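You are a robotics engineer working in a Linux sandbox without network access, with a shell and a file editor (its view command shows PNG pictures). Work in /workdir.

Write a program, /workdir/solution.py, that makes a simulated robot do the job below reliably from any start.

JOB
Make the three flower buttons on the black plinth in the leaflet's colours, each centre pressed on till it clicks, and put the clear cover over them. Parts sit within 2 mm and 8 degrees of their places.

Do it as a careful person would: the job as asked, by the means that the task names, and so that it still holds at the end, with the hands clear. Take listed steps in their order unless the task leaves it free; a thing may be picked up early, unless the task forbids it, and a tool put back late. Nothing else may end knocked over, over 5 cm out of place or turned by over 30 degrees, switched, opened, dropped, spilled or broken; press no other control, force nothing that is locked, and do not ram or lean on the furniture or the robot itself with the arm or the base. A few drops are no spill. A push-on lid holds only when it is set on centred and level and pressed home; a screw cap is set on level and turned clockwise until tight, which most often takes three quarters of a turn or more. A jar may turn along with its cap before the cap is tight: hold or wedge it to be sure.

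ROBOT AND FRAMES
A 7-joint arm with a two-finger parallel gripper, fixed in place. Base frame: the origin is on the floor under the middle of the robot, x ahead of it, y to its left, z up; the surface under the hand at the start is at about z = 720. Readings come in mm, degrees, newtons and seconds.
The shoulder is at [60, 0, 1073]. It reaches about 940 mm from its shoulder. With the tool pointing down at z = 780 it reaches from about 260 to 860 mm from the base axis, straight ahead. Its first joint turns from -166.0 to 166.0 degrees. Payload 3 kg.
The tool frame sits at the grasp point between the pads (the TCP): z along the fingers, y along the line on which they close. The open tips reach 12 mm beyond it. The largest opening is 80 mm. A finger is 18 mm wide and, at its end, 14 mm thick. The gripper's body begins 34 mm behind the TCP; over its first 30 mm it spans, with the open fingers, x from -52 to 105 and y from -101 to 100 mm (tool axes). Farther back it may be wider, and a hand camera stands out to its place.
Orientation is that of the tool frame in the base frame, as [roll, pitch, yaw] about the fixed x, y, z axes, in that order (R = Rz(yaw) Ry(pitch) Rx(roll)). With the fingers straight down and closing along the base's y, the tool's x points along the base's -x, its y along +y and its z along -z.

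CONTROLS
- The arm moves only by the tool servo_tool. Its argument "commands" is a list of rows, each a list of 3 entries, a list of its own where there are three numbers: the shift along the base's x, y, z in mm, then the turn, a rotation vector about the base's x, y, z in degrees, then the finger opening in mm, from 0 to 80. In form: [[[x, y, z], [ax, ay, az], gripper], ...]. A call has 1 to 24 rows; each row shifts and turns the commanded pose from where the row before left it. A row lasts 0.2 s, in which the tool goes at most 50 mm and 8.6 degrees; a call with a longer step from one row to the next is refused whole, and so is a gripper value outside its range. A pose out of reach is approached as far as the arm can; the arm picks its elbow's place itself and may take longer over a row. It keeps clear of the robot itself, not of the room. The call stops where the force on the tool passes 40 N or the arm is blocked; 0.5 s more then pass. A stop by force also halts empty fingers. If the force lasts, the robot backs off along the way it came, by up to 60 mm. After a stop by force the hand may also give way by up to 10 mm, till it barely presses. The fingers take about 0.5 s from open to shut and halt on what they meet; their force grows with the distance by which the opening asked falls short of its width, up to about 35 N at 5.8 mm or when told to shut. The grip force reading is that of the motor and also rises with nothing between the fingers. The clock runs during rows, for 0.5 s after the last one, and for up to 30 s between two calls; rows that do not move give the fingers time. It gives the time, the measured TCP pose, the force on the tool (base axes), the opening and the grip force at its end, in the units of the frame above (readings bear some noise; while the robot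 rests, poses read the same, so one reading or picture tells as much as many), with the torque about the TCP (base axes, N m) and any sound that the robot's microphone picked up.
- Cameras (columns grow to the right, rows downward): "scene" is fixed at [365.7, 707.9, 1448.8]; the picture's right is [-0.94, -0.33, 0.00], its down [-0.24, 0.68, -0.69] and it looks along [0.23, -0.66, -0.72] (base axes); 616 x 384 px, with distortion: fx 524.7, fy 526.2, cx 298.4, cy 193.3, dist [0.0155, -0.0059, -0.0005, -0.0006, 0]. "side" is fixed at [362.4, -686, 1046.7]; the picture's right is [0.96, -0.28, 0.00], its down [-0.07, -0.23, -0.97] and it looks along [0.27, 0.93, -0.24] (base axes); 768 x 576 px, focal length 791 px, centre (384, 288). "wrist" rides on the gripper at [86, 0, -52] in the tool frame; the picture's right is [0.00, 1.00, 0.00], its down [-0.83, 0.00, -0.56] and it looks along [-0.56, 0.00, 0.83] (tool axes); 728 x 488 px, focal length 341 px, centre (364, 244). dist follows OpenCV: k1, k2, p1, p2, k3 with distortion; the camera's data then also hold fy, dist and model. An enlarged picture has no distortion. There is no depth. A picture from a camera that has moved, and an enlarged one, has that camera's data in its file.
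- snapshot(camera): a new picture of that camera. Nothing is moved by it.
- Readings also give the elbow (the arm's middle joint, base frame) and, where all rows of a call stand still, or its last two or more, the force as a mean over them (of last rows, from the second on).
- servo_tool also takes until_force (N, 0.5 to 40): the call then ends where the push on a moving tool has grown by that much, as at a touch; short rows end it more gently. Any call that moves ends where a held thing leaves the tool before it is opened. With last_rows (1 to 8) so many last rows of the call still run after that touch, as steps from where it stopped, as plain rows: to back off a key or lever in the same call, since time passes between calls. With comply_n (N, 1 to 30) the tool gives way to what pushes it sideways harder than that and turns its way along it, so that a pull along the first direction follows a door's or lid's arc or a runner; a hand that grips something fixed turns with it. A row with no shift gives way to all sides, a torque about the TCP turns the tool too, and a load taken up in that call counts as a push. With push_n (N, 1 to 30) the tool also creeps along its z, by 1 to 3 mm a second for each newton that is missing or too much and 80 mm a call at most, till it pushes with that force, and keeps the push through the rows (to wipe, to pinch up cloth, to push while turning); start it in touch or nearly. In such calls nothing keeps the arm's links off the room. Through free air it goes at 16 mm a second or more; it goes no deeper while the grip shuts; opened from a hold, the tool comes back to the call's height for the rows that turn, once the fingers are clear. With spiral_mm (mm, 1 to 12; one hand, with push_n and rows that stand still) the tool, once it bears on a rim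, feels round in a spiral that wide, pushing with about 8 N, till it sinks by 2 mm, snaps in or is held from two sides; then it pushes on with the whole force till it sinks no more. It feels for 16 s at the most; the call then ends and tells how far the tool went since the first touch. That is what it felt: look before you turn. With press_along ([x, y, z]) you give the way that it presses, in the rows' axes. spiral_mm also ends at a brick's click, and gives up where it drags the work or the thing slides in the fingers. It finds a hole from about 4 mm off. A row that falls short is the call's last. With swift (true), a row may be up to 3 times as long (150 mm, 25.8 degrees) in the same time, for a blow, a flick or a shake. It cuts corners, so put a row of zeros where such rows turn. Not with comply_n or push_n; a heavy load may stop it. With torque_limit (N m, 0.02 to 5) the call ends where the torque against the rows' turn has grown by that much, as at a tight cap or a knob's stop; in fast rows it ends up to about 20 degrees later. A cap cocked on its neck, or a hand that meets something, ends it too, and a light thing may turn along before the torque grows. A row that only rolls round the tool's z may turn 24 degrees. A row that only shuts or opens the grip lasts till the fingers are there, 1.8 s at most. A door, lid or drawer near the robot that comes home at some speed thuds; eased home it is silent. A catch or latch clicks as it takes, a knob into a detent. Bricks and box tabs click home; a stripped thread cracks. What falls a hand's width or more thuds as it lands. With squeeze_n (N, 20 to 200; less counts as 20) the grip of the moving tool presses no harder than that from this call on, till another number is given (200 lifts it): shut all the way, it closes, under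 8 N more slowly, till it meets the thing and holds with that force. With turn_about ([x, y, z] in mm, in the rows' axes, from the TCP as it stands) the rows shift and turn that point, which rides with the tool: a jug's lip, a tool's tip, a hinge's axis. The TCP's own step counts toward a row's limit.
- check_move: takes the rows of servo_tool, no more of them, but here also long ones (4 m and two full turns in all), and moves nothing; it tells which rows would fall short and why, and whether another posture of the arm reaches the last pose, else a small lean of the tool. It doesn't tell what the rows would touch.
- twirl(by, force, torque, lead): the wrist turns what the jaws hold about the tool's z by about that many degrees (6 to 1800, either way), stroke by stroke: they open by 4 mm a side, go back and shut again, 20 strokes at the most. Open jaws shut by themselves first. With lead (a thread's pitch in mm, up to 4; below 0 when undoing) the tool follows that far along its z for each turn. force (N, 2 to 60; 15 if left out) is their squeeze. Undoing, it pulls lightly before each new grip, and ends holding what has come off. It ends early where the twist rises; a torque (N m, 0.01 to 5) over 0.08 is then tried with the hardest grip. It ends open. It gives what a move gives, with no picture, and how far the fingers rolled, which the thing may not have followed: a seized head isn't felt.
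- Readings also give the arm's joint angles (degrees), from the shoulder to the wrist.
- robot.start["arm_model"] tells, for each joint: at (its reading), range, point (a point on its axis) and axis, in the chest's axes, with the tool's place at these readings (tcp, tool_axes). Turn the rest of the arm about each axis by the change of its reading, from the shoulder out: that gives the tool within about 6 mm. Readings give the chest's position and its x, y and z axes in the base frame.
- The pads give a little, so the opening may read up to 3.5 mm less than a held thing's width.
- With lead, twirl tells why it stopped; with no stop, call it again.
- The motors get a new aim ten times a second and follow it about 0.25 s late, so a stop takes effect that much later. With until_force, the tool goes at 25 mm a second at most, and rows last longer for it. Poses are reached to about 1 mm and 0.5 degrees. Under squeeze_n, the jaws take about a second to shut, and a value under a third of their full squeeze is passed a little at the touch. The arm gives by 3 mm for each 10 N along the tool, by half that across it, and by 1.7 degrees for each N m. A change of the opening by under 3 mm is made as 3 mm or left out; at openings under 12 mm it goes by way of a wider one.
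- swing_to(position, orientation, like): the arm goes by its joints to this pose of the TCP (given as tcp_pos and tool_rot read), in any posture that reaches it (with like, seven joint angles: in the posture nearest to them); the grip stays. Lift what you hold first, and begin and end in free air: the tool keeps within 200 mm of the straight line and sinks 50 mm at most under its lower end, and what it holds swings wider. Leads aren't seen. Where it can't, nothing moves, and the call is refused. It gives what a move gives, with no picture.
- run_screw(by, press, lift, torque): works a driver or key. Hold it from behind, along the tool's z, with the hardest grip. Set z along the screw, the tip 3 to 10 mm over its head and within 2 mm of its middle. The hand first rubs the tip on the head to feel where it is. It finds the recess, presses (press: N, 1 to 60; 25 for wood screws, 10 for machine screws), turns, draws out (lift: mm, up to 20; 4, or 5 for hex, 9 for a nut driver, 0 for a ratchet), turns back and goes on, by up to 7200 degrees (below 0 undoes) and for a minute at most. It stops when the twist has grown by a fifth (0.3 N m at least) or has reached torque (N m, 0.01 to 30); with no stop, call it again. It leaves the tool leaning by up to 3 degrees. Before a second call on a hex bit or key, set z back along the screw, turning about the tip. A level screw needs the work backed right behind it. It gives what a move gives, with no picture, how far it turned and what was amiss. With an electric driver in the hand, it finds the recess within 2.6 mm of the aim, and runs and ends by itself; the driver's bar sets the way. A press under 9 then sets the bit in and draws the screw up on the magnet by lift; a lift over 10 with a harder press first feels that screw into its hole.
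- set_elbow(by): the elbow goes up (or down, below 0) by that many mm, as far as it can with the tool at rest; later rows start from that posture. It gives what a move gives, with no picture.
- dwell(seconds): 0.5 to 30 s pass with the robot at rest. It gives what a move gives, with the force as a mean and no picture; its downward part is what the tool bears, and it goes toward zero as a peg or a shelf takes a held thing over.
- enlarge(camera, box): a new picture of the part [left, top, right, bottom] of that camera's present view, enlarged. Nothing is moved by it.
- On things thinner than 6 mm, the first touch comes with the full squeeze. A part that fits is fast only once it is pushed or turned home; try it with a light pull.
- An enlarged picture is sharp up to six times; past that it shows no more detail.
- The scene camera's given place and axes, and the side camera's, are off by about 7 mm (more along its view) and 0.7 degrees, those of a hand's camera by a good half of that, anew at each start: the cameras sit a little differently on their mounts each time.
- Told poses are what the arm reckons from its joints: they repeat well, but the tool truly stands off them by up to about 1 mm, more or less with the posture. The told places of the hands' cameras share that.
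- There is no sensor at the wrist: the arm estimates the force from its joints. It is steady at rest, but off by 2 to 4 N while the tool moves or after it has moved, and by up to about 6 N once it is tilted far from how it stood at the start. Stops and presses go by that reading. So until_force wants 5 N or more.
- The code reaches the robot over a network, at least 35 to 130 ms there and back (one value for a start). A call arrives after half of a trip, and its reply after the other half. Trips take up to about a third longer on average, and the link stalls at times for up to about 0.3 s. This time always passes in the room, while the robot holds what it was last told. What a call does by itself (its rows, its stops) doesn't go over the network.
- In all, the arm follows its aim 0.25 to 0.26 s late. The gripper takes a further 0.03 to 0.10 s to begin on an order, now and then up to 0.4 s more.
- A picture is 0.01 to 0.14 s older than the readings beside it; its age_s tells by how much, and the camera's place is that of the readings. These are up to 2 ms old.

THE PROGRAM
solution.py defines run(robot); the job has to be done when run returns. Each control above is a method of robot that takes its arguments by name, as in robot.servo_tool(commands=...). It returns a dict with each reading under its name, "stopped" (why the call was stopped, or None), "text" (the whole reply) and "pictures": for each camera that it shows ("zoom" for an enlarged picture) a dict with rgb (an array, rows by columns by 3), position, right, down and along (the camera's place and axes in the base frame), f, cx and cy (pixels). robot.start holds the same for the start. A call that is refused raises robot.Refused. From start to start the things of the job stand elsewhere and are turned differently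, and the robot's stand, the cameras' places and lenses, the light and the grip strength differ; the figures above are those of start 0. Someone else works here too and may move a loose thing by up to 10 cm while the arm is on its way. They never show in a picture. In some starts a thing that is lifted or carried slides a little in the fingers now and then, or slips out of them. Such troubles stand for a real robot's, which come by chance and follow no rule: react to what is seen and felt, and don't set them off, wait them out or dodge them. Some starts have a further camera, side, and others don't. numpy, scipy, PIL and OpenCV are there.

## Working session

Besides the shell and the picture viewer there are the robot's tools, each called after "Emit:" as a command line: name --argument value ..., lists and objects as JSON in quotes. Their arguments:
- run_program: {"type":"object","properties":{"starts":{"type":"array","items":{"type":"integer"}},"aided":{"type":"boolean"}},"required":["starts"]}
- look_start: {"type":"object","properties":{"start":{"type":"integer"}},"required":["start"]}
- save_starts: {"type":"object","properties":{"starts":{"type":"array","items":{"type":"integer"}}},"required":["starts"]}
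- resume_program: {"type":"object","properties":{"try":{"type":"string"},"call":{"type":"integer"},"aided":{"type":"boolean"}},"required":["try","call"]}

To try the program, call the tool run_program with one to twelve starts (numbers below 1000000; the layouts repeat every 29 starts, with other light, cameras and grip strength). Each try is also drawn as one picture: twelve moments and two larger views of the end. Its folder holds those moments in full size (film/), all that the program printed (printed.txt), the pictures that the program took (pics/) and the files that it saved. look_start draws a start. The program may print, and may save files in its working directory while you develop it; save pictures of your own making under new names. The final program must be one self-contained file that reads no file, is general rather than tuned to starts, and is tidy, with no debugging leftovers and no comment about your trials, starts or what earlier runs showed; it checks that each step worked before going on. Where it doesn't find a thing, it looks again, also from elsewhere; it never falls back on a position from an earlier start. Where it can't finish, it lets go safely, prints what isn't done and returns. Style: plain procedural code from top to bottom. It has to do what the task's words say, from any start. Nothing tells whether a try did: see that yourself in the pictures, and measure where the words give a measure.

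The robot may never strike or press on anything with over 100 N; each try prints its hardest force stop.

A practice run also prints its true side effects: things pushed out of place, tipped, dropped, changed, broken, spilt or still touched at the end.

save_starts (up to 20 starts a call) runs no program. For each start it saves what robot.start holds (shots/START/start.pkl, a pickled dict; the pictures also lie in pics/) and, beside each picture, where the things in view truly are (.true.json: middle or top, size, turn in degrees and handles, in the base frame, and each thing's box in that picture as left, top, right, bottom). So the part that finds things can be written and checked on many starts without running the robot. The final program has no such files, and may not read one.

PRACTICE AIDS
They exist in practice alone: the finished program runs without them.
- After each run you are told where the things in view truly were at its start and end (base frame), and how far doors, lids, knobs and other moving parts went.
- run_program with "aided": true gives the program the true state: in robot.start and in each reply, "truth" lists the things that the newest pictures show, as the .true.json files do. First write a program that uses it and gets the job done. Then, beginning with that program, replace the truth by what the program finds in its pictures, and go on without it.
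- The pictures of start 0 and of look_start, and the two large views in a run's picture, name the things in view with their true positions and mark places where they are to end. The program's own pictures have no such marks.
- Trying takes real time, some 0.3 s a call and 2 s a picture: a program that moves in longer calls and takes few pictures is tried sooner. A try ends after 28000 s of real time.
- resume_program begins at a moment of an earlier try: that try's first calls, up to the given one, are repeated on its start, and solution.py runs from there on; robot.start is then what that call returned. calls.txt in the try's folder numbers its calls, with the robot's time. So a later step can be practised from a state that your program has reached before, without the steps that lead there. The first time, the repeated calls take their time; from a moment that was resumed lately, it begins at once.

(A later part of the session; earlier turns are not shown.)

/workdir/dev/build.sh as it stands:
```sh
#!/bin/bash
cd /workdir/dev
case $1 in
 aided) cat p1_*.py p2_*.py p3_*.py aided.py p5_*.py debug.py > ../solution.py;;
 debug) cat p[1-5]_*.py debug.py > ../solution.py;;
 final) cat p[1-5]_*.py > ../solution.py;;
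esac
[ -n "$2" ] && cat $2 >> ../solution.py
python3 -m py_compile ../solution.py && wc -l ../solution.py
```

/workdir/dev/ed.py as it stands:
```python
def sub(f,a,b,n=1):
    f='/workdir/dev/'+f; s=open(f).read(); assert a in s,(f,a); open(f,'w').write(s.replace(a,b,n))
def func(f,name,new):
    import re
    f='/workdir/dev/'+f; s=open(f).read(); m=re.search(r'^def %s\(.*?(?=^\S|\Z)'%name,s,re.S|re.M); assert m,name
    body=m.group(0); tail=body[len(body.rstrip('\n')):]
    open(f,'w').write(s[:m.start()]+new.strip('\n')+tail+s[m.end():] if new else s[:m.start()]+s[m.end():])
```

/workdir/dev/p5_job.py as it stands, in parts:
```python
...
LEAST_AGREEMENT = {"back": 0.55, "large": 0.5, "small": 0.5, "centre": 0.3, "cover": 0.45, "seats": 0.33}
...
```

```bash
cd /workdir/dev && cat p5_job.py
```

```text
# ---------------------------------------------------------------- looking closely

LEAST_AGREEMENT = {"back": 0.55, "large": 0.5, "small": 0.5, "centre": 0.3, "cover": 0.45, "seats": 0.33}
LEAST_SHADING = {"large": 0.016, "small": 0.007}
OTHER_SIDES = (0.0, 60.0, -50.0, 120.0)


def guesses_for(kind, pose):
    """The ways in which a thing at about this pose may rest."""
    place = shift(*pose[:3, 3])
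    if kind in PETALS:
        return [place @ turn(z=yaw) for yaw in range(0, 72, 6)]
    if kind == "back":
        return [place] + [place @ turn(z=way) @ turn(y=TIPPED) for way in range(0, 360, 20)]
    return [place, place @ shift(z=10.0) @ turn(x=180.0)] if kind == "centre" else [pose @ turn(z=yaw) for yaw in range(-3, 4)]


def looks_right(views, thing, pose):
    """Whether each view shows the thing's outline at about this pose, and its colour."""
    kind = thing["kind"]
    scores = [best_fit([view], kind, [pose], 1.0, ONE_VIEW)[0] for view in views]
    return min(scores, default=0.0) > LEAST_AGREEMENT[kind] and colour_of(views, kind, pose, 1.3) == thing["colour"]


def inspect(thing):
    """Look at the thing from above and fit it there: the views, or none if it is not in its place."""
    kind, pose = thing["kind"], thing["pose"]
    turned = OTHER_SIDES[misses_at(kind, pose) % len(OTHER_SIDES)]
    travel(viewpoint(pose[:3, 3], 130.0 if kind == "cover" else 85.0, 50.0, turned), 80.0)
    views = look_at(kind, pose, 16.0)
    pose = best_fit(views, kind, guesses_for(kind, pose), 12.0 if kind in ("centre", "cover") else 7.0, RESTING)[1]
    slack = (3.0, 3.0, 1.0, 8.0, 8.0, 8.0) if tilt_of(pose) > 10.0 else RESTING
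    pose = fit(views, kind, pose, slack, (0.8, 0.5, 0.4))
    if not looks_right(views, thing, pose):
        return []
    thing.update(pose=pose, slack=slack)
    return views


def views_round(place, size, height, ahead):
    """Views of a square about the place, from three sides."""
    views = []
    for turned in (-60.0, 40.0, 140.0):
        travel(viewpoint(place, height, ahead, turned), 80.0)
        views += look(box_points(place - [size, size, 12.0], place + [size, size, 12.0], 1000.0), 0.0)
    return views


def face_down(views, thing, pose):
    """Whether a fallen ring shows its flat underside in place of its rounded top. Each turning over lowers the bar."""
    kind = thing["kind"]
    if kind not in PETALS or any(apart(pose, proper_pose(kind, seat)) < 10.0 for seat in state["clicked"]):
        return False
    shading = rim_shading(views, kind, pose)
    return shading is not None and shading < LEAST_SHADING[kind] * 0.7 ** state["turned"].count((kind, thing["colour"]))


def search(thing):
    """Look round the thing's last place for it, however it may lie: close views of it, or none."""
    kind, colour, place = thing["kind"], thing["colour"], np.r_[thing["pose"][:2, 3], TABLE + 22.0]
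    size, heights, tried = abs(corners_of(kind)).max(), TABLE + np.arange(0.0, 50.0, 3.0) + 30.0 * (kind == "cover"), []
    known = [other["pose"] for other in state["things"] if other["kind"] == kind and other is not thing and not other["fallen"]]
    for _, rough, _ in fallen_poses(views_round(place, 90.0 + size, 170.0 + size, -25.0), kind, colour, place, 90.0, heights, 6):
        if len(tried) < 3 and all(apart(rough, other) > 12.0 for other in tried + known * (kind not in PETALS)):
            tried.append(rough)
            views = views_round(rough[:3, 3], size + 14.0, 65.0 + size, 20.0)
            span = 24.0 if kind == "cover" else 14.0
            for _, pose, slack in fallen_poses(views, kind, colour, rough[:3, 3], span, rough[2, 3] + np.arange(-12.0, 12.1), 2)[:1]:
                if looks_right(views, thing, pose):
                    thing.update(pose=pose @ turn(x=180.0 * face_down(views, thing, pose)), slack=slack, fallen=True)
                    return views
    return []


def locate(kind, colour):
    """Find a loose part of this kind, surveying the table anew where need be: the thing and close views of it."""
    corners = [state["middle"] + [x, y, 0] for x in (-90, 90) for y in (-90, 90)]
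    rim = [state["middle"] + 260.0 * direction(angle) for angle in range(0, 360, 40)]
    for attempt in range(6):
        thing = next((thing for thing in state["things"] if (thing["kind"], thing["colour"]) == (kind, colour)), None)
        if thing:
            views = [] if thing["fallen"] else inspect(thing)
            views = views or (search(thing) if thing["fallen"] or attempt else [])
            if views:
                return thing, views
            state["misses"].append((kind, thing["pose"]))
        survey()
    for place in corners + [place for place in rim if 330.0 < np.hypot(*place[:2]) < 930.0]:
        thing = {"kind": kind, "colour": colour, "pose": shift(*place), "fallen": True}
        views = search(thing)
        if views:
            state["things"].insert(0, thing)
            return thing, views
    return None, []


def stand_plinth(pose):
    """Note where the plinth stands. One slanting view tells height from distance poorly, so its height is the mean of all."""
    state["plinth"] = shift(*pose[:2, 3], np.mean(state["heights"])) @ turn(z=bearing(pose[:3, 0]))
    state["plinth checked"] = True


def check_plinth():
    """Make sure of the plinth's place and, by its label and the parts on it, of which way round it stands."""
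    for _ in range(5):
        if state["plinth checked"]:
            return True
        pose, views = state["plinth"], []
        for side in (-1, 1):
            spot = apply(pose, [0, side * 105.0, 0])
            travel(viewpoint(spot, 100.0, 86.0, bearing(-side * pose[:3, 1]) - bearing(spot)), 80.0)
            views += look_at("plinth", pose, 10.0)
        pose = best_fit(views, "plinth", guesses_for("plinth", pose) + guesses_for("plinth", pose @ turn(z=180.0)), 6.0, SQUARE)[1]
        sureness = label_side(views, pose) + agreement(views, "seats", pose) - agreement(views, "seats", pose @ turn(z=180.0))
        pose = pose @ turn(z=180.0 * (sureness < 0))
        if abs(sureness) > 0.04 and min((agreement([view], "seats", pose) for view in views), default=0.0) > LEAST_AGREEMENT["seats"]:
            stand_plinth(pose)
        else:
            state["misses"].append(("plinth", state["plinth"]))
            survey()
    return state["plinth checked"]


def turned_from(goal, pose):
    """By how much a ring is turned against its proper pose."""
    return wrapped(bearing(pose[:3, 0]) - bearing(goal[:3, 0]), 72.0)


def seated_fit(views, kind, goal):
    """The fit of a part that lies near its proper pose, a ring turned any way: (agreement, pose)."""
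    turns = range(-36, 36, 6) if kind in PETALS else [0]
    return best_fit(views, kind, [goal @ turn(z=yaw) for yaw in turns], 5.0, (1.0, 1.0, 0.3, 3.0, 3.0, 5.0))


def see_plinth():
    """Look at the plinth, which is easily pushed, from where the hand is: whether it is still there. If not, survey anew."""
    views = look_at("plinth", state["plinth"], 4.0)
    rings = {seat: seated_fit(views, "large", proper_pose("large", seat)) for kind, seat in state["built"] if kind == "back"}
    state["turns"] = {seat: turned_from(state["plinth"], pose) for seat, (score, pose) in rings.items() if score > LEAST_AGREEMENT["large"]}
    guesses = [state["plinth"] @ turn(z=yaw) for yaw in (-3.0, -1.5, 0.0, 1.5, 3.0)]
    pose = best_fit(views, "plinth", guesses, 5.0, (3.0, 3.0, 3.0, 0.02, 0.02, 1.0))[1]
    if agreement(views, "seats", pose) < LEAST_AGREEMENT["seats"]:
        state["plinth checked"] = False
        survey()
        return False
    state["heights"].append(np.clip(pose[2, 3], TABLE + PLINTH_TOP - 2.5, TABLE + PLINTH_TOP + 2.5))
    stand_plinth(fit(views, "plinth", at_height(pose, np.mean(state["heights"])), (3.0, 3.0, 0.01, 0.02, 0.02, 1.0)))
    return True


# ---------------------------------------------------------------- picking up

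# Per kind: the width between the pads, how much wider they come in, and the fingertips' level in the part's frame.
GRIPS = {"back": (7.0, 8.0, 1.3), "large": (39.7, 10.0, -3.5), "small": (28.3, 10.0, -2.6),
         "centre": (15.0, 7.0, 1.0), "cover": (57.0, 13.0, -10.0)}
HOVER = 32.0


def lowest_tip(tool, width):
    return apply(tool, [(x, y * width / 2, TIP) for x in (-9.0, 9.0) for y in (-1, 1)])[:, 2].min()


def pitched(heading, pitch, place=(0.0, 0.0, 0.0)):
    """A tool pose that leans about the line on which the fingers close; above 0 the hand camera goes up."""
    return tool_pose(place, heading, pitch * direction(heading + 90.0))


def grasp_pose(thing, heading, pitch, aside):
    """The tool with its pads about the part's axis and its lowest fingertip at the proper level; the angles are in the part's frame."""
    kind = thing["kind"]
    width, _, level = GRIPS[kind]
    # With a leaning tool, the low centre is only reached by the pads' lower corner.
    aside += {"cover": 12.0, "centre": np.sign(pitch) * np.clip(0.14 * (abs(pitch) - 12.0), 0.0, 3.0)}.get(kind, 0.0)
    local = pitched(heading, pitch) @ shift(aside, 0, -8.0)
    if kind in PETALS:
        offset, radius = PETALS[kind]
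        level -= 3.0 * np.sin(np.radians(abs(pitch)))
        local = local @ shift(y=np.sign(np.cos(np.radians(5 * bearing(local[:3, 1])))) * (offset + radius - width / 2))
    return thing["pose"] @ shift(z=level - lowest_tip(local, width)) @ local


def clutter_cost(tool, opening, thing):
    """A cost for low parts of the hand over anything but bare table."""
    cost, weights = 0.0, (30.0, 30.0) if thing["fallen"] else (8.0, 12.0 * (thing["kind"] in ("back", "centre")))
    for points, weight in zip((BODY_POINTS, finger_points(opening)), weights):
        points = apply(tool, points)
        low = np.clip((TABLE + 36.0 - points[:, 2]) / 15.0, 0.0, 1.0) * (np.hypot(*(points - thing["pose"][:3, 3])[:, :2].T) > 18.0)
        over = low * on_map(state["clutter"], points)
        cost += weight * (0.5 * over.max() + over.sum() / (low.sum() + 1.0))
    return cost


def best_option(options, opening):
    """Of options (cost, tool pose, thing, plan) the plan that, all told, suits the hand best; None if it reaches none."""
    ranked = []
    for cost, tool, thing, plan in options:
        heading = tool_angles(tool)[0]
        blocked = sum(apart(tool, other) < 25.0 and abs(wrapped(heading - tool_angles(other)[0], 180.0)) < 20.0 for other in state["blocked"])
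        ranked.append((cost + awkwardness(tool) + 8.0 * blocked, tool, thing, plan))
    least, best = np.inf, None
    for cost, tool, thing, plan in sorted(ranked, key=lambda option: option[0]):
        if cost < least and leaflet_gap(tool) > 5.0:
            gap = clearance(tool, opening, thing["pose"])
            cost += 2.0 * max(5.0 - gap, 0.0) + 30.0 * (gap < 0.5) + clutter_cost(tool, opening, thing)
            if cost < least and (tilt_of(tool) < 32.0 or reachable(*poses_between(state["tool"], tool, 150.0, 40.0))):
                least, best = cost, plan
    return best


def plan_grasp(thing):
    """The best heading, pitch and shift aside to take the thing with, or None."""
    kind, options = thing["kind"], []
    headings = (0.0, 180.0) if kind == "cover" else np.arange(18.0, 360.0, 36.0) if kind in PETALS else np.arange(0.0, 360.0, 7.5)
    pitches = (0.0,) if kind == "cover" else np.arange(-35.0, 36.0, 5.0)
    for plan in product(headings, pitches, (0.0, -4.0, 4.0) if thing["fallen"] and kind not in PETALS else (0.0,)):
        tool = grasp_pose(thing, *plan)
        options.append((abs(plan[1]) / 3.0 + abs(plan[2]) + 15.0 * abs(tool[2, 1]), tool, thing, plan))
    return best_option(options, sum(GRIPS[kind][:2]))


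def draw_nearer(thing):
    """Slide the cover toward the robot with the fingertips on its top, till the hand has room to take it."""
    pose = thing["pose"]
    inward = -np.sign(pose[:3, 1] @ pose[:3, 3]) * unit(pose[:3, 1] * [1, 1, 0])
    distance = 8.0 + next((d for d in range(5, 80, 5) if plan_grasp({**thing, "pose": shift(*d * inward) @ pose})), 80.0)
    options = []
    for heading, sign in ((bearing(-inward), -1.0), (bearing(inward), 1.0)):
        for pitch in np.arange(0.0, 26.0, 5.0):
            tool = pitched(heading, sign * pitch)
            tool = shift(*pose[:3, 3] - [0, 0, lowest_tip(tool, 80.0)] - apply(tool, [0, 0, TIP]) * [1, 1, 0]) @ tool
            options.append((awkwardness(tool) + pitch / 5.0 + 2.0 * max(10.0 - clearance(tool, 80.0, pose), 0.0), tool))
    cost, tool = min(options, key=lambda option: option[0])
    if np.isfinite(cost) and travel(shift(z=HOVER) @ tool, 80.0):
        if agreement(look_at("cover", pose), "cover", pose) > 0.15 and move(shift(z=5.0) @ tool, step=10.0) and lower(shift(z=-5.0) @ tool, 1.0) > 1.0:
            move(shift(*distance * inward) @ state["tool"], step=3.0, push_n=8.0, press_along=[0.0, 0.0, -1.0])
            thing["pose"] = shift(*distance * inward) @ pose
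        rise(HOVER)


def let_go():
    state["load"] = NO_LOAD
    set_grip(state["width"] + 7.0)


def grasp(thing, views, aim, width):
    """Shut the fingers on the thing, in the tool pose that aim gives for it: its pose in the tool frame, or None."""
    kind, closing = thing["kind"], aim(thing)[:3, 1]
    above = shift(*HOVER * unit([0, 0, 1.0] - closing[2] * closing))
    if not travel(above @ aim(thing), width + GRIPS[kind][1]):
        state["blocked"].append(aim(thing))
        return None
    close_views = look_at(kind, thing["pose"])
    score, pose = best_fit(close_views, kind, [thing["pose"]], 2.0, np.minimum(thing["slack"], 1.0))
    if score < 0.6 * LEAST_AGREEMENT[kind]:
        return None
    thing["pose"] = fit(views[-2:] + close_views, kind, pose, thing["slack"], (0.8, 0.5, 0.4), thing["pose"])
    tool, state["width"] = aim(thing), width
    settle(above @ tool, 0.5)
    # A ring that lies flat is taken with the fingertips on what it lies on.
    if lower(tool, 5.0) > (-GRIPS[kind][2] - 0.3 if kind in PETALS else 1.5) and lowest_tip(state["tool"], width) > TABLE + 0.8:
        state["blocked"].append(tool)
        thing["cramped"] = thing["fallen"] and kind != "cover" and thing["pose"][2, 3] < TABLE + PLINTH_TOP
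        move(above @ tool, step=15.0)
        return None
    set_grip(0.0)
    if not width - 4.0 < state["opening"] < width + 3.5:
        thing["fallen"] = True
        let_go()
        move(above @ tool, step=15.0)
        return None
    held = inverse(tool) @ thing["pose"]
    held[0:3:2, 3] = (inverse(state["tool"]) @ thing["pose"])[0:3:2, 3]
    state["load"] = apply(held, corners_of(kind))
    state["things"] = [other for other in state["things"] if other is not thing]
    return held


def pick(thing, views, floor=-np.inf):
    """Take hold of the part as it is to be set, with the fingertips over a floor: its pose in the tool frame, or None."""
    plan, width = plan_grasp(thing), GRIPS[thing["kind"]][0]

    def aim(thing):
        tool = grasp_pose(thing, *plan)
        return shift(z=max(floor - lowest_tip(tool, width), 0.0)) @ tool
< truncated lines 285-329 >
... way, heading)
            options.append((cost + ahead / 2 + 0.1 * max(40.0 - spare_reach(shift(*length * way) @ tool), 0.0), tool, thing, (tool, way)))
    tool, way = best_option(options, 0.0) or (None, None)
    if tool is not None and travel(shift(z=HOVER) @ tool, 0.0):
        if -4.5 < lower(shift(z=-6.0) @ tool, 3.0) - 6.0 < doubt:
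            move(shift(*length * way) @ state["tool"], step=3.0, push_n=6.0, press_along=[0.0, 0.0, -1.0])
        else:
            state["blocked"].append(tool)
        rise(HOVER)


def span_of(thing, heading):
    """The part's width for fingers with this heading, and the middle between the two places where they meet it."""
    kind = thing["kind"]
    profile = CENTRE_PROFILE if kind == "centre" else DISC_PROFILE + SHANK_PROFILE + POST_PROFILE
    points = apply(thing["pose"], ring_outline(np.array([0, 0, 1000.0]), kind)[:, :3] if kind in PETALS else revolved(profile))
    across = points @ direction(heading + 90.0)
    return np.ptp(across), (points[across < across.min() + 0.2].mean(0) + points[across > across.max() - 0.2].mean(0)) / 2


def rim_grasp_pose(thing, heading, pitch):
    """The tool with its pads' lower corner across the part's rim and the fingertips just over what it lies on."""
    (width, middle), floor = span_of(thing, heading), apply(thing["pose"], corners_of(thing["kind"]))[:, 2].min()
    inset = min(middle[2] - floor + 0.5, 6.0)
    tool = pitched(heading, pitch, middle) @ shift((9.0 - inset) * np.clip(pitch / 40.0, -1.0, 1.0), 0, inset - TIP)
    return shift(z=max(min(floor + 1.5, middle[2] - 2.0) - lowest_tip(tool, width), 0.0)) @ tool


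def turn_over(thing, views):
    """Take a part that lies the wrong way up, and put it on bare table turned as far toward upright as the hand can lean."""
    kind, axis, options = thing["kind"], thing["pose"][:3, 2], []
    first = bearing(thing["pose"][:3, 0] if abs(axis[2]) > 0.96 else axis)
    for plan in product(first + np.arange(0.0, 360.0, 36.0 if kind in PETALS else 18.0), PITCHES[:-1]):
        tool = rim_grasp_pose(thing, *plan)
        upward = [(pitched(plan[0], pitch) @ inverse(tool))[2, :3] @ axis for pitch in (PITCHES if kind in PETALS else PITCHES[:-1])]
        slants = np.degrees(np.arccos(np.minimum(upward, 0.75 if kind in PETALS else 0.96)))
        options.append((slants.min() / (1.5 if kind in PETALS else 4.0), tool, thing, (plan, PITCHES[np.argmin(slants)])))
    plan, pitch = best_option(options, span_of(thing, first)[0] + GRIPS[kind][1]) or (None, None)
    held = plan and grasp(thing, views, lambda thing: rim_grasp_pose(thing, *plan), span_of(thing, plan[0])[0])
    if held is None:
        return
    state["turned"].append((kind, thing["colour"]))
    rise(12.0, 4.0)
    options, hand = [], np.vstack([BODY_POINTS, finger_points(state["width"]), state["load"]])
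    for x, y in product(np.arange(-150.0, 151.0, 50.0), repeat=2):
        spot = state["middle"] + [x, y, 0]
        crowded = crowding(spot, 70.0)
        for heading in range(0, 360, 30):
            tool = pitched(heading, pitch, spot)
            tool = shift(z=TABLE + 1.0 - apply(tool, hand)[:, 2].min()) @ tool
            cost = crowded + apart(tool, state["tool"]) / 100.0 + max(60.0 - spare_reach(tool), 0.0) / 10.0
            options.append((cost, tool, {**thing, "pose": tool @ held}, tool @ held))
    pose = best_option(options, state["width"] + 7.0)
    set_down(thing, held, thing["pose"] if pose is None else pose)


# ---------------------------------------------------------------- setting the parts

# Per kind: how far over its seat it first meets its guide, and the height over the plinth that the fingertips keep there.
ENTRY = {"back": 6.0, "large": 11.0, "small": 8.0, "centre": 5.0, "cover": 6.0}
FLOOR = {"back": 3.5, "large": 0.7, "small": 6.7, "centre": 9.5, "cover": 0.0}
NEAR = 2.5
IN_HAND = {"back": (1.5, 0.5, 1.5, 1.0, 6.0, 1.0), "large": (1.0, 0.5, 1.5, 2.0, 5.0, 2.0), "small": (1.0, 0.5, 1.5, 2.0, 5.0, 2.0),
           "centre": (1.0, 0.3, 0.5, 0.3, 0.5, 0.3), "cover": (2.0, 0.3, 1.0, 0.2, 2.0, 0.2)}


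def plan_seat(kind, held, seat):
    """Of the turns in which the part is rightly seated, the one that suits the hand best."""
    costs = {}
    for yaw in range(0, 360, {"large": 72, "small": 72, "cover": 180}.get(kind, 10)):
        goal = proper_pose(kind, seat) @ turn(z=yaw)
        tool = goal @ inverse(held)
        costs[yaw] = awkwardness(tool) + 2.0 * max(6.0 - clearance(tool, GRIPS[kind][0] + 7.0, goal), 0.0)
    return min(costs, key=costs.get)


def see_held(kind, held):
    """Look at the part in the fingers, where it may have slid or swung: its pose in the tool frame, or None if unseen."""
    views = [from_tool(view) for view in look_at(kind, state["tool"] @ held, 10.0)]
    pitch = bearing(-held[2::-2, 2]) * (kind == "back")
    guesses = [nudged(held, [0, 0, sunk, 0, angle, 0]) for sunk in ((0.0,) if kind == "centre" else (0.0, 3.0, 6.0))
               for angle in {0.0, -pitch / 2, -pitch}]
    score, pose = best_fit(views, "bare centre" if kind == "centre" else kind, guesses, (6.0, 0.6), IN_HAND[kind])
    # The fingers hide a ring's sides, so its distance from the camera is better known from where it was taken.
    if kind in PETALS:
        pose = fit(views, kind, pose, IN_HAND[kind], (0.8, 0.5, 0.4), held)
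    return pose if score > 0.33 else None


def see_seat(kind, seat):
    """Look at the plinth and at the seat's post: the part's proper pose, or None if the plinth is gone."""
    if not see_plinth():
        return None
    goal, post = proper_pose(kind, seat), proper_pose("back", seat)
    if kind not in ("back", "cover"):
        score, post = best_fit(look(apply(post, [[0, 0, 8.0]]), 12.0), "post", [post], 2.0, (0.5, 0.5, 0.05, 0.1, 0.1, 0.1))
        if score > 0.45:
            goal[:2, 3] = post[:2, 3]
    return goal


def press_home(seat):
    """Push the centre down till it has clicked and bears firmly: whether it clicked."""
    for _ in range(10):
        if state["force"][2] > (13.0 if seat in state["clicked"] else 26.0) or not servo([np.array([0, 0, -1.5, 0, 0, 0])]):
            break
    return seat in state["clicked"]


def insert(kind, goal, held, feeling):
    """Lower the part onto its seat, feeling round for it if told to: whether it went on."""
    tool = goal @ inverse(held)
    above = shift(z=ENTRY[kind] + 3.0) @ tool
    bottom = tool[2, 3] + max(goal[2, 3] - SEATED[kind] + FLOOR[kind] - lowest_tip(tool, GRIPS[kind][0]), 0.0)
    if not move(above, step=10.0):
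        return False
    settle(above, 0.25)
    short = lower(at_height(tool, bottom)) if holding() else np.inf
    if short > NEAR and holding():
        short = lower(at_height(state["tool"], bottom), 1.0, 12.0)
    if short > max(NEAR, ENTRY[kind] - 3.0) and feeling and holding():
        servo([STILL] * 3, push_n=8.0, spiral_mm=3.0, press_along=[0.0, 0.0, -1.0])
        short = state["tool"][2, 3] - bottom
    return short < NEAR and holding()


def sits_right(kind, colour, seat):
    """Whether the part is seen to lie in its place, or a centre was heard to snap on and not to come off. If not, it counts as loose."""
    pose, seen = proper_pose(kind, seat), seat in state["clicked"]
    if kind != "centre":
        score, fitted = seated_fit(look_at(kind, pose, 8.0), kind, pose)
        seen = score > LEAST_AGREEMENT[kind] and apart(pose, fitted) < 4.0 and tilt_of(fitted) < 6.0
        pose = fitted if seen else pose
    turned = abs(turned_from(proper_pose(kind, seat), pose)) if kind in PETALS else 0.0
    if seen and turned < (6.5 if seat in state["clicked"] else 4.0):
        return True
    state["things"].insert(0, {"kind": kind, "colour": colour, "pose": pose, "fallen": not seen})
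    return False


def place(thing, grasped, seat):
    """Lift the part, carry it to its seat and set it there: whether it sits right."""
    kind, held, tries, unseen = thing["kind"], grasped, 0, 0
    rise(12.0, 4.0)
    for _ in range(8):
        if tries > 4 or unseen > 1 or not holding() or not check_plinth():
            break
        spin = turn(z=plan_seat(kind, held, seat))
        hover = shift(z=ENTRY[kind] + (30.0 if kind == "cover" else 20.0)) @ proper_pose(kind, seat) @ spin
        goal = see_seat(kind, seat) if holding() and travel(hover @ inverse(held)) else None
        seen = None if goal is None else see_held(kind, grasped)
        if seen is None:
            unseen += goal is not None
            continue
        held, state["load"] = seen, apply(seen, corners_of(kind))
        home = insert(kind, goal @ spin, held, tries > 1)
        if kind == "centre":
            home = (home or seat in state["clicked"]) and press_home(seat)
        if home:
            let_go()
            rise(HOVER, 10.0, 2)
            return sits_right(kind, thing["colour"], seat)
        tries += 1
        rise(ENTRY[kind] + 10.0, 4.0)
    set_down(thing, held, thing["pose"])
    return False


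def on_seat(thing, seat):
    """Whether the part lies on its guide, down at its seat."""
    goal, pose = proper_pose(thing["kind"], seat), thing["pose"]
    along = abs(pose[:3, 0] @ goal[:3, 0]) if thing["kind"] == "cover" else 1.0
    return apart(goal, pose) < 5.0 and abs(pose[2, 3] - goal[2, 3]) < 3.5 and pose[2, 2] > 0.99 and along > 0.995


def press_on(thing, seat):
    """Press a centre that sits loose on its post home with the shut fingertips. One that bears the push at its seat is home already."""
    over = CENTRE_PROFILE[-1][1] + TIP
    tools = [tool_pose(thing["pose"][:3, 3] + [0, 0, over], heading) for heading in range(0, 360, 15)]
    tool = best_option([(0.0, tool, thing, tool) for tool in tools], 0.0)
    if tool is not None and travel(shift(z=HOVER) @ tool, 0.0):
        settle(shift(z=HOVER) @ tool, 0.5)
        if lower(shift(z=-2.0) @ tool, 3.0) < 4.0:
            press_home(seat)
        if state["force"][2] > 26.0 and state["tool"][2, 3] - over < proper_pose("centre", seat)[2, 3] + 1.0:
            state["clicked"].add(seat)
        rise(HOVER, 10.0)


def turn_ring(thing, views, by):
    """Turn a ring on its post."""
    held = pick(thing, views, state["plinth"][2, 3] + FLOOR[thing["kind"]])
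    if held is not None:
        pose = state["tool"] @ held @ turn(z=by)
        move(pose @ inverse(held))
        leave(thing, pose)
        thing["fallen"] = False


def finish_on_seat(thing, views, seat):
    """Turn a ring on its post the right way, or press a centre home where it sits: whether the part now sits right."""
    kind = thing["kind"]
    turned = turned_from(proper_pose(kind, seat), thing["pose"]) if kind in PETALS else 0.0
    if abs(turned) > 3.0:
        # Under a centre the other ring may turn along, so this one is turned no farther than need be.
        turn_ring(thing, views, 1.5 * np.sign(turned) * (seat in state["clicked"]) - turned)
        return False
    if kind == "centre":
        press_on(thing, seat)
        if seat not in state["clicked"]:
            return False
    state["things"] = [other for other in state["things"] if other is not thing]
    return True


# ---------------------------------------------------------------- the job

def begin(robot):
    """Take stock of the robot, learn how its hand camera sits and survey the table."""
    wrist, scene = (robot.start["pictures"][camera] for camera in ("wrist", "scene"))
    state.clear()
    state.update({"robot": robot, "clicked": set(), "grip": 80.0, "load": NO_LOAD, "mount": np.eye(4), "leaflet": None, "sweeps": 0,
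                  "built": [], "things": [], "misses": [], "blocked": [], "turned": [], "turns": {}, "first grips": {},
                  "heights": [TABLE + PLINTH_TOP], "plinth checked": False})
    note(robot.start)
    state["camera"] = inverse(state["tool"]) @ told_pose(wrist)
    state["lens"] = {"f": wrist["f"], "middle": np.array([wrist["cx"], wrist["cy"]]), "size": wrist["rgb"].shape[1::-1]}
    along = np.array(scene["along"])
    state["middle"] = scene["position"] + along * (TABLE - scene["position"][2]) / along[2]
    state.update({"corner": np.round(state["middle"][:2]) - MAP // 2, "plinth": shift(*state["middle"] + [0, 0, PLINTH_TOP])})
    unwind(sweep_poses()[0])
    survey(calibrate())


def add_part(kind, colour, seat):
    """Do one step of the leaflet: whether it is done."""
    for _ in range(16):
        thing, views = locate(kind, colour) if check_plinth() else (None, [])
        if thing is None:
            return False
        if on_seat(thing, seat):
            if finish_on_seat(thing, views, seat):
                return True
        elif thing.pop("cramped", False) or kind == "cover" and tilt_of(thing["pose"]) > 27.0:
            drag_clear(thing)
        elif kind != "cover" and thing["pose"][2, 2] < 0.5:
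            turn_over(thing, views)
        else:
            held = pick(thing, views)
            if held is not None:
                state["first grips"].setdefault(kind, state["tool"])
                if place(thing, held, seat):
                    return True
    return False


def uncover():
    """Take the cover off again and put it where it was first taken from."""
    thing = {"kind": "cover", "colour": None, "pose": proper_pose("cover", 1), "fallen": False}
    state["built"].remove(("cover", 1))
    for _ in OTHER_SIDES:
        views = inspect(thing) or search(thing)
        held = pick(thing, views) if views else None
        if held is not None:
            rise(25.0, 4.0)
            set_down(thing, held, state["first grips"]["cover"] @ held)
            return


def flower_right(seat):
    """Check the rings and the centre on a seat. The step of one that no longer sits right is to be done again."""
    travel(viewpoint(proper_pose("back", seat)[:3, 3], 85.0, 50.0), 80.0)
    if not see_plinth():
        return False
    for kind, colour, _ in [step for step in STEPS if step[2] == seat and step[0] not in ("back", "cover")]:
        if (kind, seat) in state["built"] and not sits_right(kind, colour, seat):
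            state["built"].remove((kind, seat))
            return False
    return True


def run(robot):
    begin(robot)
    for _ in range(len(STEPS) + 10):
        if not check_plinth():
            break
        kind, colour, seat = steps_left()[0]
        if not all(flower_right(other) for other in {"centre": [seat], "cover": range(len(SEATS))}.get(kind, [])):
            continue
        if not add_part(kind, colour, seat):
            break
        state["built"].append((kind, seat))
        if kind == "cover":
            if all(flower_right(other) for other in range(len(SEATS))) or not steps_left():
                break
            uncover()
    travel(viewpoint(520.0 * direction(bearing(state["tool"][:3, 3])), TABLE + 220.0, 0.0), 80.0)
    for kind, colour, seat in steps_left():
        print("Not done:", "the cover" if kind == "cover" else f"button {seat + 1}: {kind}" + (f" {colour} ring" if colour else ""))
```

```bash
cd /workdir/dev && sed -n 283,332p p5_job.py && sed -n 225,311p p4_find.py
```

```text
        tool = grasp_pose(thing, *plan)
        return shift(z=max(floor - lowest_tip(tool, width), 0.0)) @ tool

    if plan is None and thing["kind"] == "cover":
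        draw_nearer(thing)
    return plan and grasp(thing, views, aim, width)


def leave(thing, pose):
    """Open the hand and go up, and remember that the part lies somehow near this pose, or near where it was lost."""
    thing.update(pose=pose if holding() else shift(*state["dropped"]), fallen=True)
    state["things"].insert(0, thing)
    let_go()
    rise(HOVER, 10.0)


def set_down(thing, held, pose):
    """Put the held part down in this pose."""
    tool = pose @ inverse(held)
    if holding() and travel(shift(z=20.0) @ tool):
        lower(tool)
    leave(thing, pose)


# ---------------------------------------------------------------- freeing a fallen part and turning it over

# At the last pitch the hand camera keeps the part off the table. Only a ring, which has to pass the upright, is let go so.
PITCHES = (0.0, 14.0, -11.0, 28.0, -22.0, 42.0, -33.0, 53.0, -52.0)


def crowding(spot, radius):
    """A cost for anything but bare table within the radius of a spot."""
    room = min(distance_to([[*spot[:2], TABLE + 10.0]], *obstacle) for obstacle in obstacles())
    return max(radius - room, 0.0) / 5.0 + 30.0 * round_about(state["clutter"], shift(*spot), 0.0, 0.3 * radius, 0.6 * radius).mean()


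def drag_clear(thing):
    """Slide a part that lies too near to other things into the open, or a leaning cover downhill, with the shut fingertips on its top."""
    points, options = apply(thing["pose"], corners_of(thing["kind"])), []
    ways, length, band, doubt = direction(np.arange(0.0, 360.0, 15.0)), 45.0, 1.5, 2.5
    if thing["kind"] == "cover":
        ways, length, band, doubt = [unit(thing["pose"][:3, 2] * [1, 1, 0])], 22.0, 20.0, 6.0
    top = points[points[:, 2] > points[:, 2].max() - band].mean(0)
    for way in ways:
        cost = sum(crowding(thing["pose"][:3, 3] + distance * way, 30.0) for distance in (10.0, 25.0, 40.0, 55.0))
        for heading, ahead in product(range(0, 360, 15), (0.0, 5.0)):
            tool = tool_pose(top + [0, 0, TIP] + ahead * way, heading)
            options.append((cost + ahead / 2 + 0.1 * max(40.0 - spare_reach(shift(*length * way) @ tool), 0.0), tool, thing, (tool, way)))
    tool, way = best_option(options, 0.0) or (None, None)
    if tool is not None and travel(shift(z=HOVER) @ tool, 0.0):
    poses = peaks(scores, yaws, TABLE + COVER[2], 12, 15)
    return [(float(on_map(scores.astype(np.float32), pose[:3, 3])), pose) for pose in poses if apart(pose, state["plinth"]) > 50.0]


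def ways_to_lie(kind, tilts):
    """The orientations with these tilts that a fallen part is tried in."""
    spins = range(0, 180, 3) if kind == "cover" else range(0, 72, 9) if kind in PETALS else [0]
    step = 90 if kind == "cover" else 12 if len(tilts) == 1 else 24
    return [turn(z=spin) @ turn(*tilt * direction(way)) for tilt in tilts for way in range(0, 360, step if tilt % 180 else 360) for spin in spins]


def scan(views, kind, place, span, heights, tilts):
    """The poses, the best first, in which the part's outline meets edges in all the views, within the span of a place."""
    cell = (span + abs(corners_of(kind)).max() + 4.0) / 128
    steps = (np.arange(256) - 128) * cell
    plane = np.stack(np.meshgrid(steps, steps, [0.0]), -1)[:, :, 0] + place
    steps = steps[abs(steps) <= span]
    volume = np.stack(np.meshgrid(steps + place[0], steps + place[1], heights), -1)

    def flattened(view, points):
        eye = view["pose"][:3, 3]
        return (eye + (points - eye) * (place[2] - eye[2]) / (points[..., 2:] - eye[2]) - place)[..., :2] / cell

    fields = [edges_of(sample(tones(view, kind), project(view, plane)), kind, 1.2, 1.0 / cell) * in_sight(view, plane)[..., None] for view in views]
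    spectra = [fft.rfft2(field, axes=(0, 1)) for field in fields]
    spots = [np.float32(flattened(view, volume) + 128) for view in views]
    ways, scores, best = ways_to_lie(kind, tilts), np.full(volume.shape[:3], -1.0, np.float32), np.zeros(volume.shape[:3], int)
    for number, way in enumerate(ways):
        pose, score = shift(*place) @ way, 0.0
        for view, spectrum, spot in zip(views, spectra, spots):
            edges = outline(kind, apply(inverse(pose), view["pose"][:3, 3]))
            here, on = (flattened(view, apply(pose, edges[:, :3] + by * edges[:, 3:6])) for by in (0.0, 0.1))
            score = score + sample(matched(spectrum, here, unit(on - here)), spot)
        best[score > scores] = number
        scores = np.maximum(scores, score)
    top = scores.max(2)
    rows, columns = np.nonzero(top == cv2.dilate(top, np.ones((11, 11), np.uint8)))
    found = [(row, column, np.argmax(scores[row, column])) for row, column in zip(rows, columns)]
    return [shift(*volume[index]) @ ways[best[index]] for index in sorted(found, key=lambda index: -scores[index])]


def no_room(kind, pose):
    """Whether the cover in this pose would cut into the plinth, or a back or a centre would fill the room of one that is seated."""
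    if kind == "cover":
        rim = apply(inverse(state["plinth"]) @ pose, rectangle(*COVER[:2], -COVER[2], 5.0)[:, :3])
        return np.any(np.all(abs(rim[:, :2]) < np.array(BASE) - 5.0, axis=1) & (rim[:, 2] < -STEP[2] - 6.0))
    middles = [apply(other, corners_of(kind)).mean(0) for other in [pose] + [proper_pose(*part) for part in state["built"] if part[0] == kind]]
    return kind not in PETALS and any(np.linalg.norm(middle - middles[0]) < 11.0 for middle in middles[1:])


def rocked(views, pose):
    """The cover's many parallel edges trap a fit, so try it again leaning and raised in other ways: (agreement, pose)."""
    best, up = (agreement(views, "cover", pose), pose), shift(z=COVER[2] / 2)
    for ranges in ((range(-48, 49, 6), [0], range(-12, 13, 3)), ([0], range(-12, 13, 3), range(-6, 7, 2)),
                   (range(-9, 10, 3), (-2, 0, 2), np.arange(-3.0, 3.1, 1.5))):
        guesses = [shift(z=z) @ best[1] @ inverse(up) @ turn(x=roll, y=pitch) @ up for roll, pitch, z in product(*ranges)]
        guesses = [guess for guess in guesses if guess[2, 2] > 0.6 and apply(guess, corners_of("cover"))[:, 2].min() > TABLE - 5.0]
        best = max(best, best_fit(views, "cover", guesses or [pose], 5.0, LEANING), key=lambda pair: pair[0])
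    return best


def fallen_poses(views, kind, colour, place, span, heights, count):
    """How the part may lie there, on a level top or leaning on something: (score, pose, slack), the best first."""
    reaches, found = (2.0, 1.5, 1.0, 0.7) if span > 30.0 else (1.5, 1.0, 0.7, 0.5), []
    for tilts in [[tilt] for tilt in STABLE_TILTS.get(kind, [0])] + [ANY_TILTS.get(kind, (0, 18, 33, 50, 70, 90))]:
        poses = scan(views, kind, place, span, heights, tilts)[:40]
        for pose in [pose for pose in poses if colour_of(views, kind, pose) == colour and not no_room(kind, pose)][:count]:
            stable = len(tilts) == 1
            pose = fit(views, kind, pose, LEVEL if stable else LEANING, reaches)
            over = apply(pose, corners_of(kind))[:, 2].min() - TABLE
            if stable and over < 2.5:
                pose = fit(views, kind, shift(z=-over) @ pose, RESTING, reaches)
            if (stable or over > -3.0 or kind == "cover") and not no_room(kind, pose):
                found.append((agreement(views, kind, pose) + 0.06 * stable, pose, RESTING if stable else LEANING))
    if kind == "cover" and span < 30.0:
        found += [(*rocked(views, pose), LEANING) for _, pose, _ in found]
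    return sorted(found, key=lambda option: -option[0])


# ---------------------------------------------------------------- the survey of the table

# Poses to look from: bearing against the table's middle, distance, height and heading against the bearing.
SWEEPS = (((-22, 470, 990, 0), (0, 470, 990, 0), (24, 470, 990, 0), (20, 690, 960, 0), (0, 690, 960, 0), (-20, 690, 960, 0)),
          ((-28, 500, 960, 20), (-5, 430, 960, -10), (28, 500, 960, -20), (26, 710, 930, -15), (9, 720, 930, 10),
           (-8, 720, 930, -10), (-26, 710, 930, 15)))
```

```bash
cd /workdir/dev && python3 - <<'E'
exec(open('ed.py').read())
sub('p5_job.py','''    if score < 0.6 * LEAST_AGREEMENT[kind]:
        return None
''','''    if score < 0.6 * LEAST_AGREEMENT[kind]:
        thing.update(fallen=thing["fallen"] or thing.get("doubted", False), doubted=True)
        return None
''')
E
./build.sh debug
```

```text
1955 ../solution.py
```

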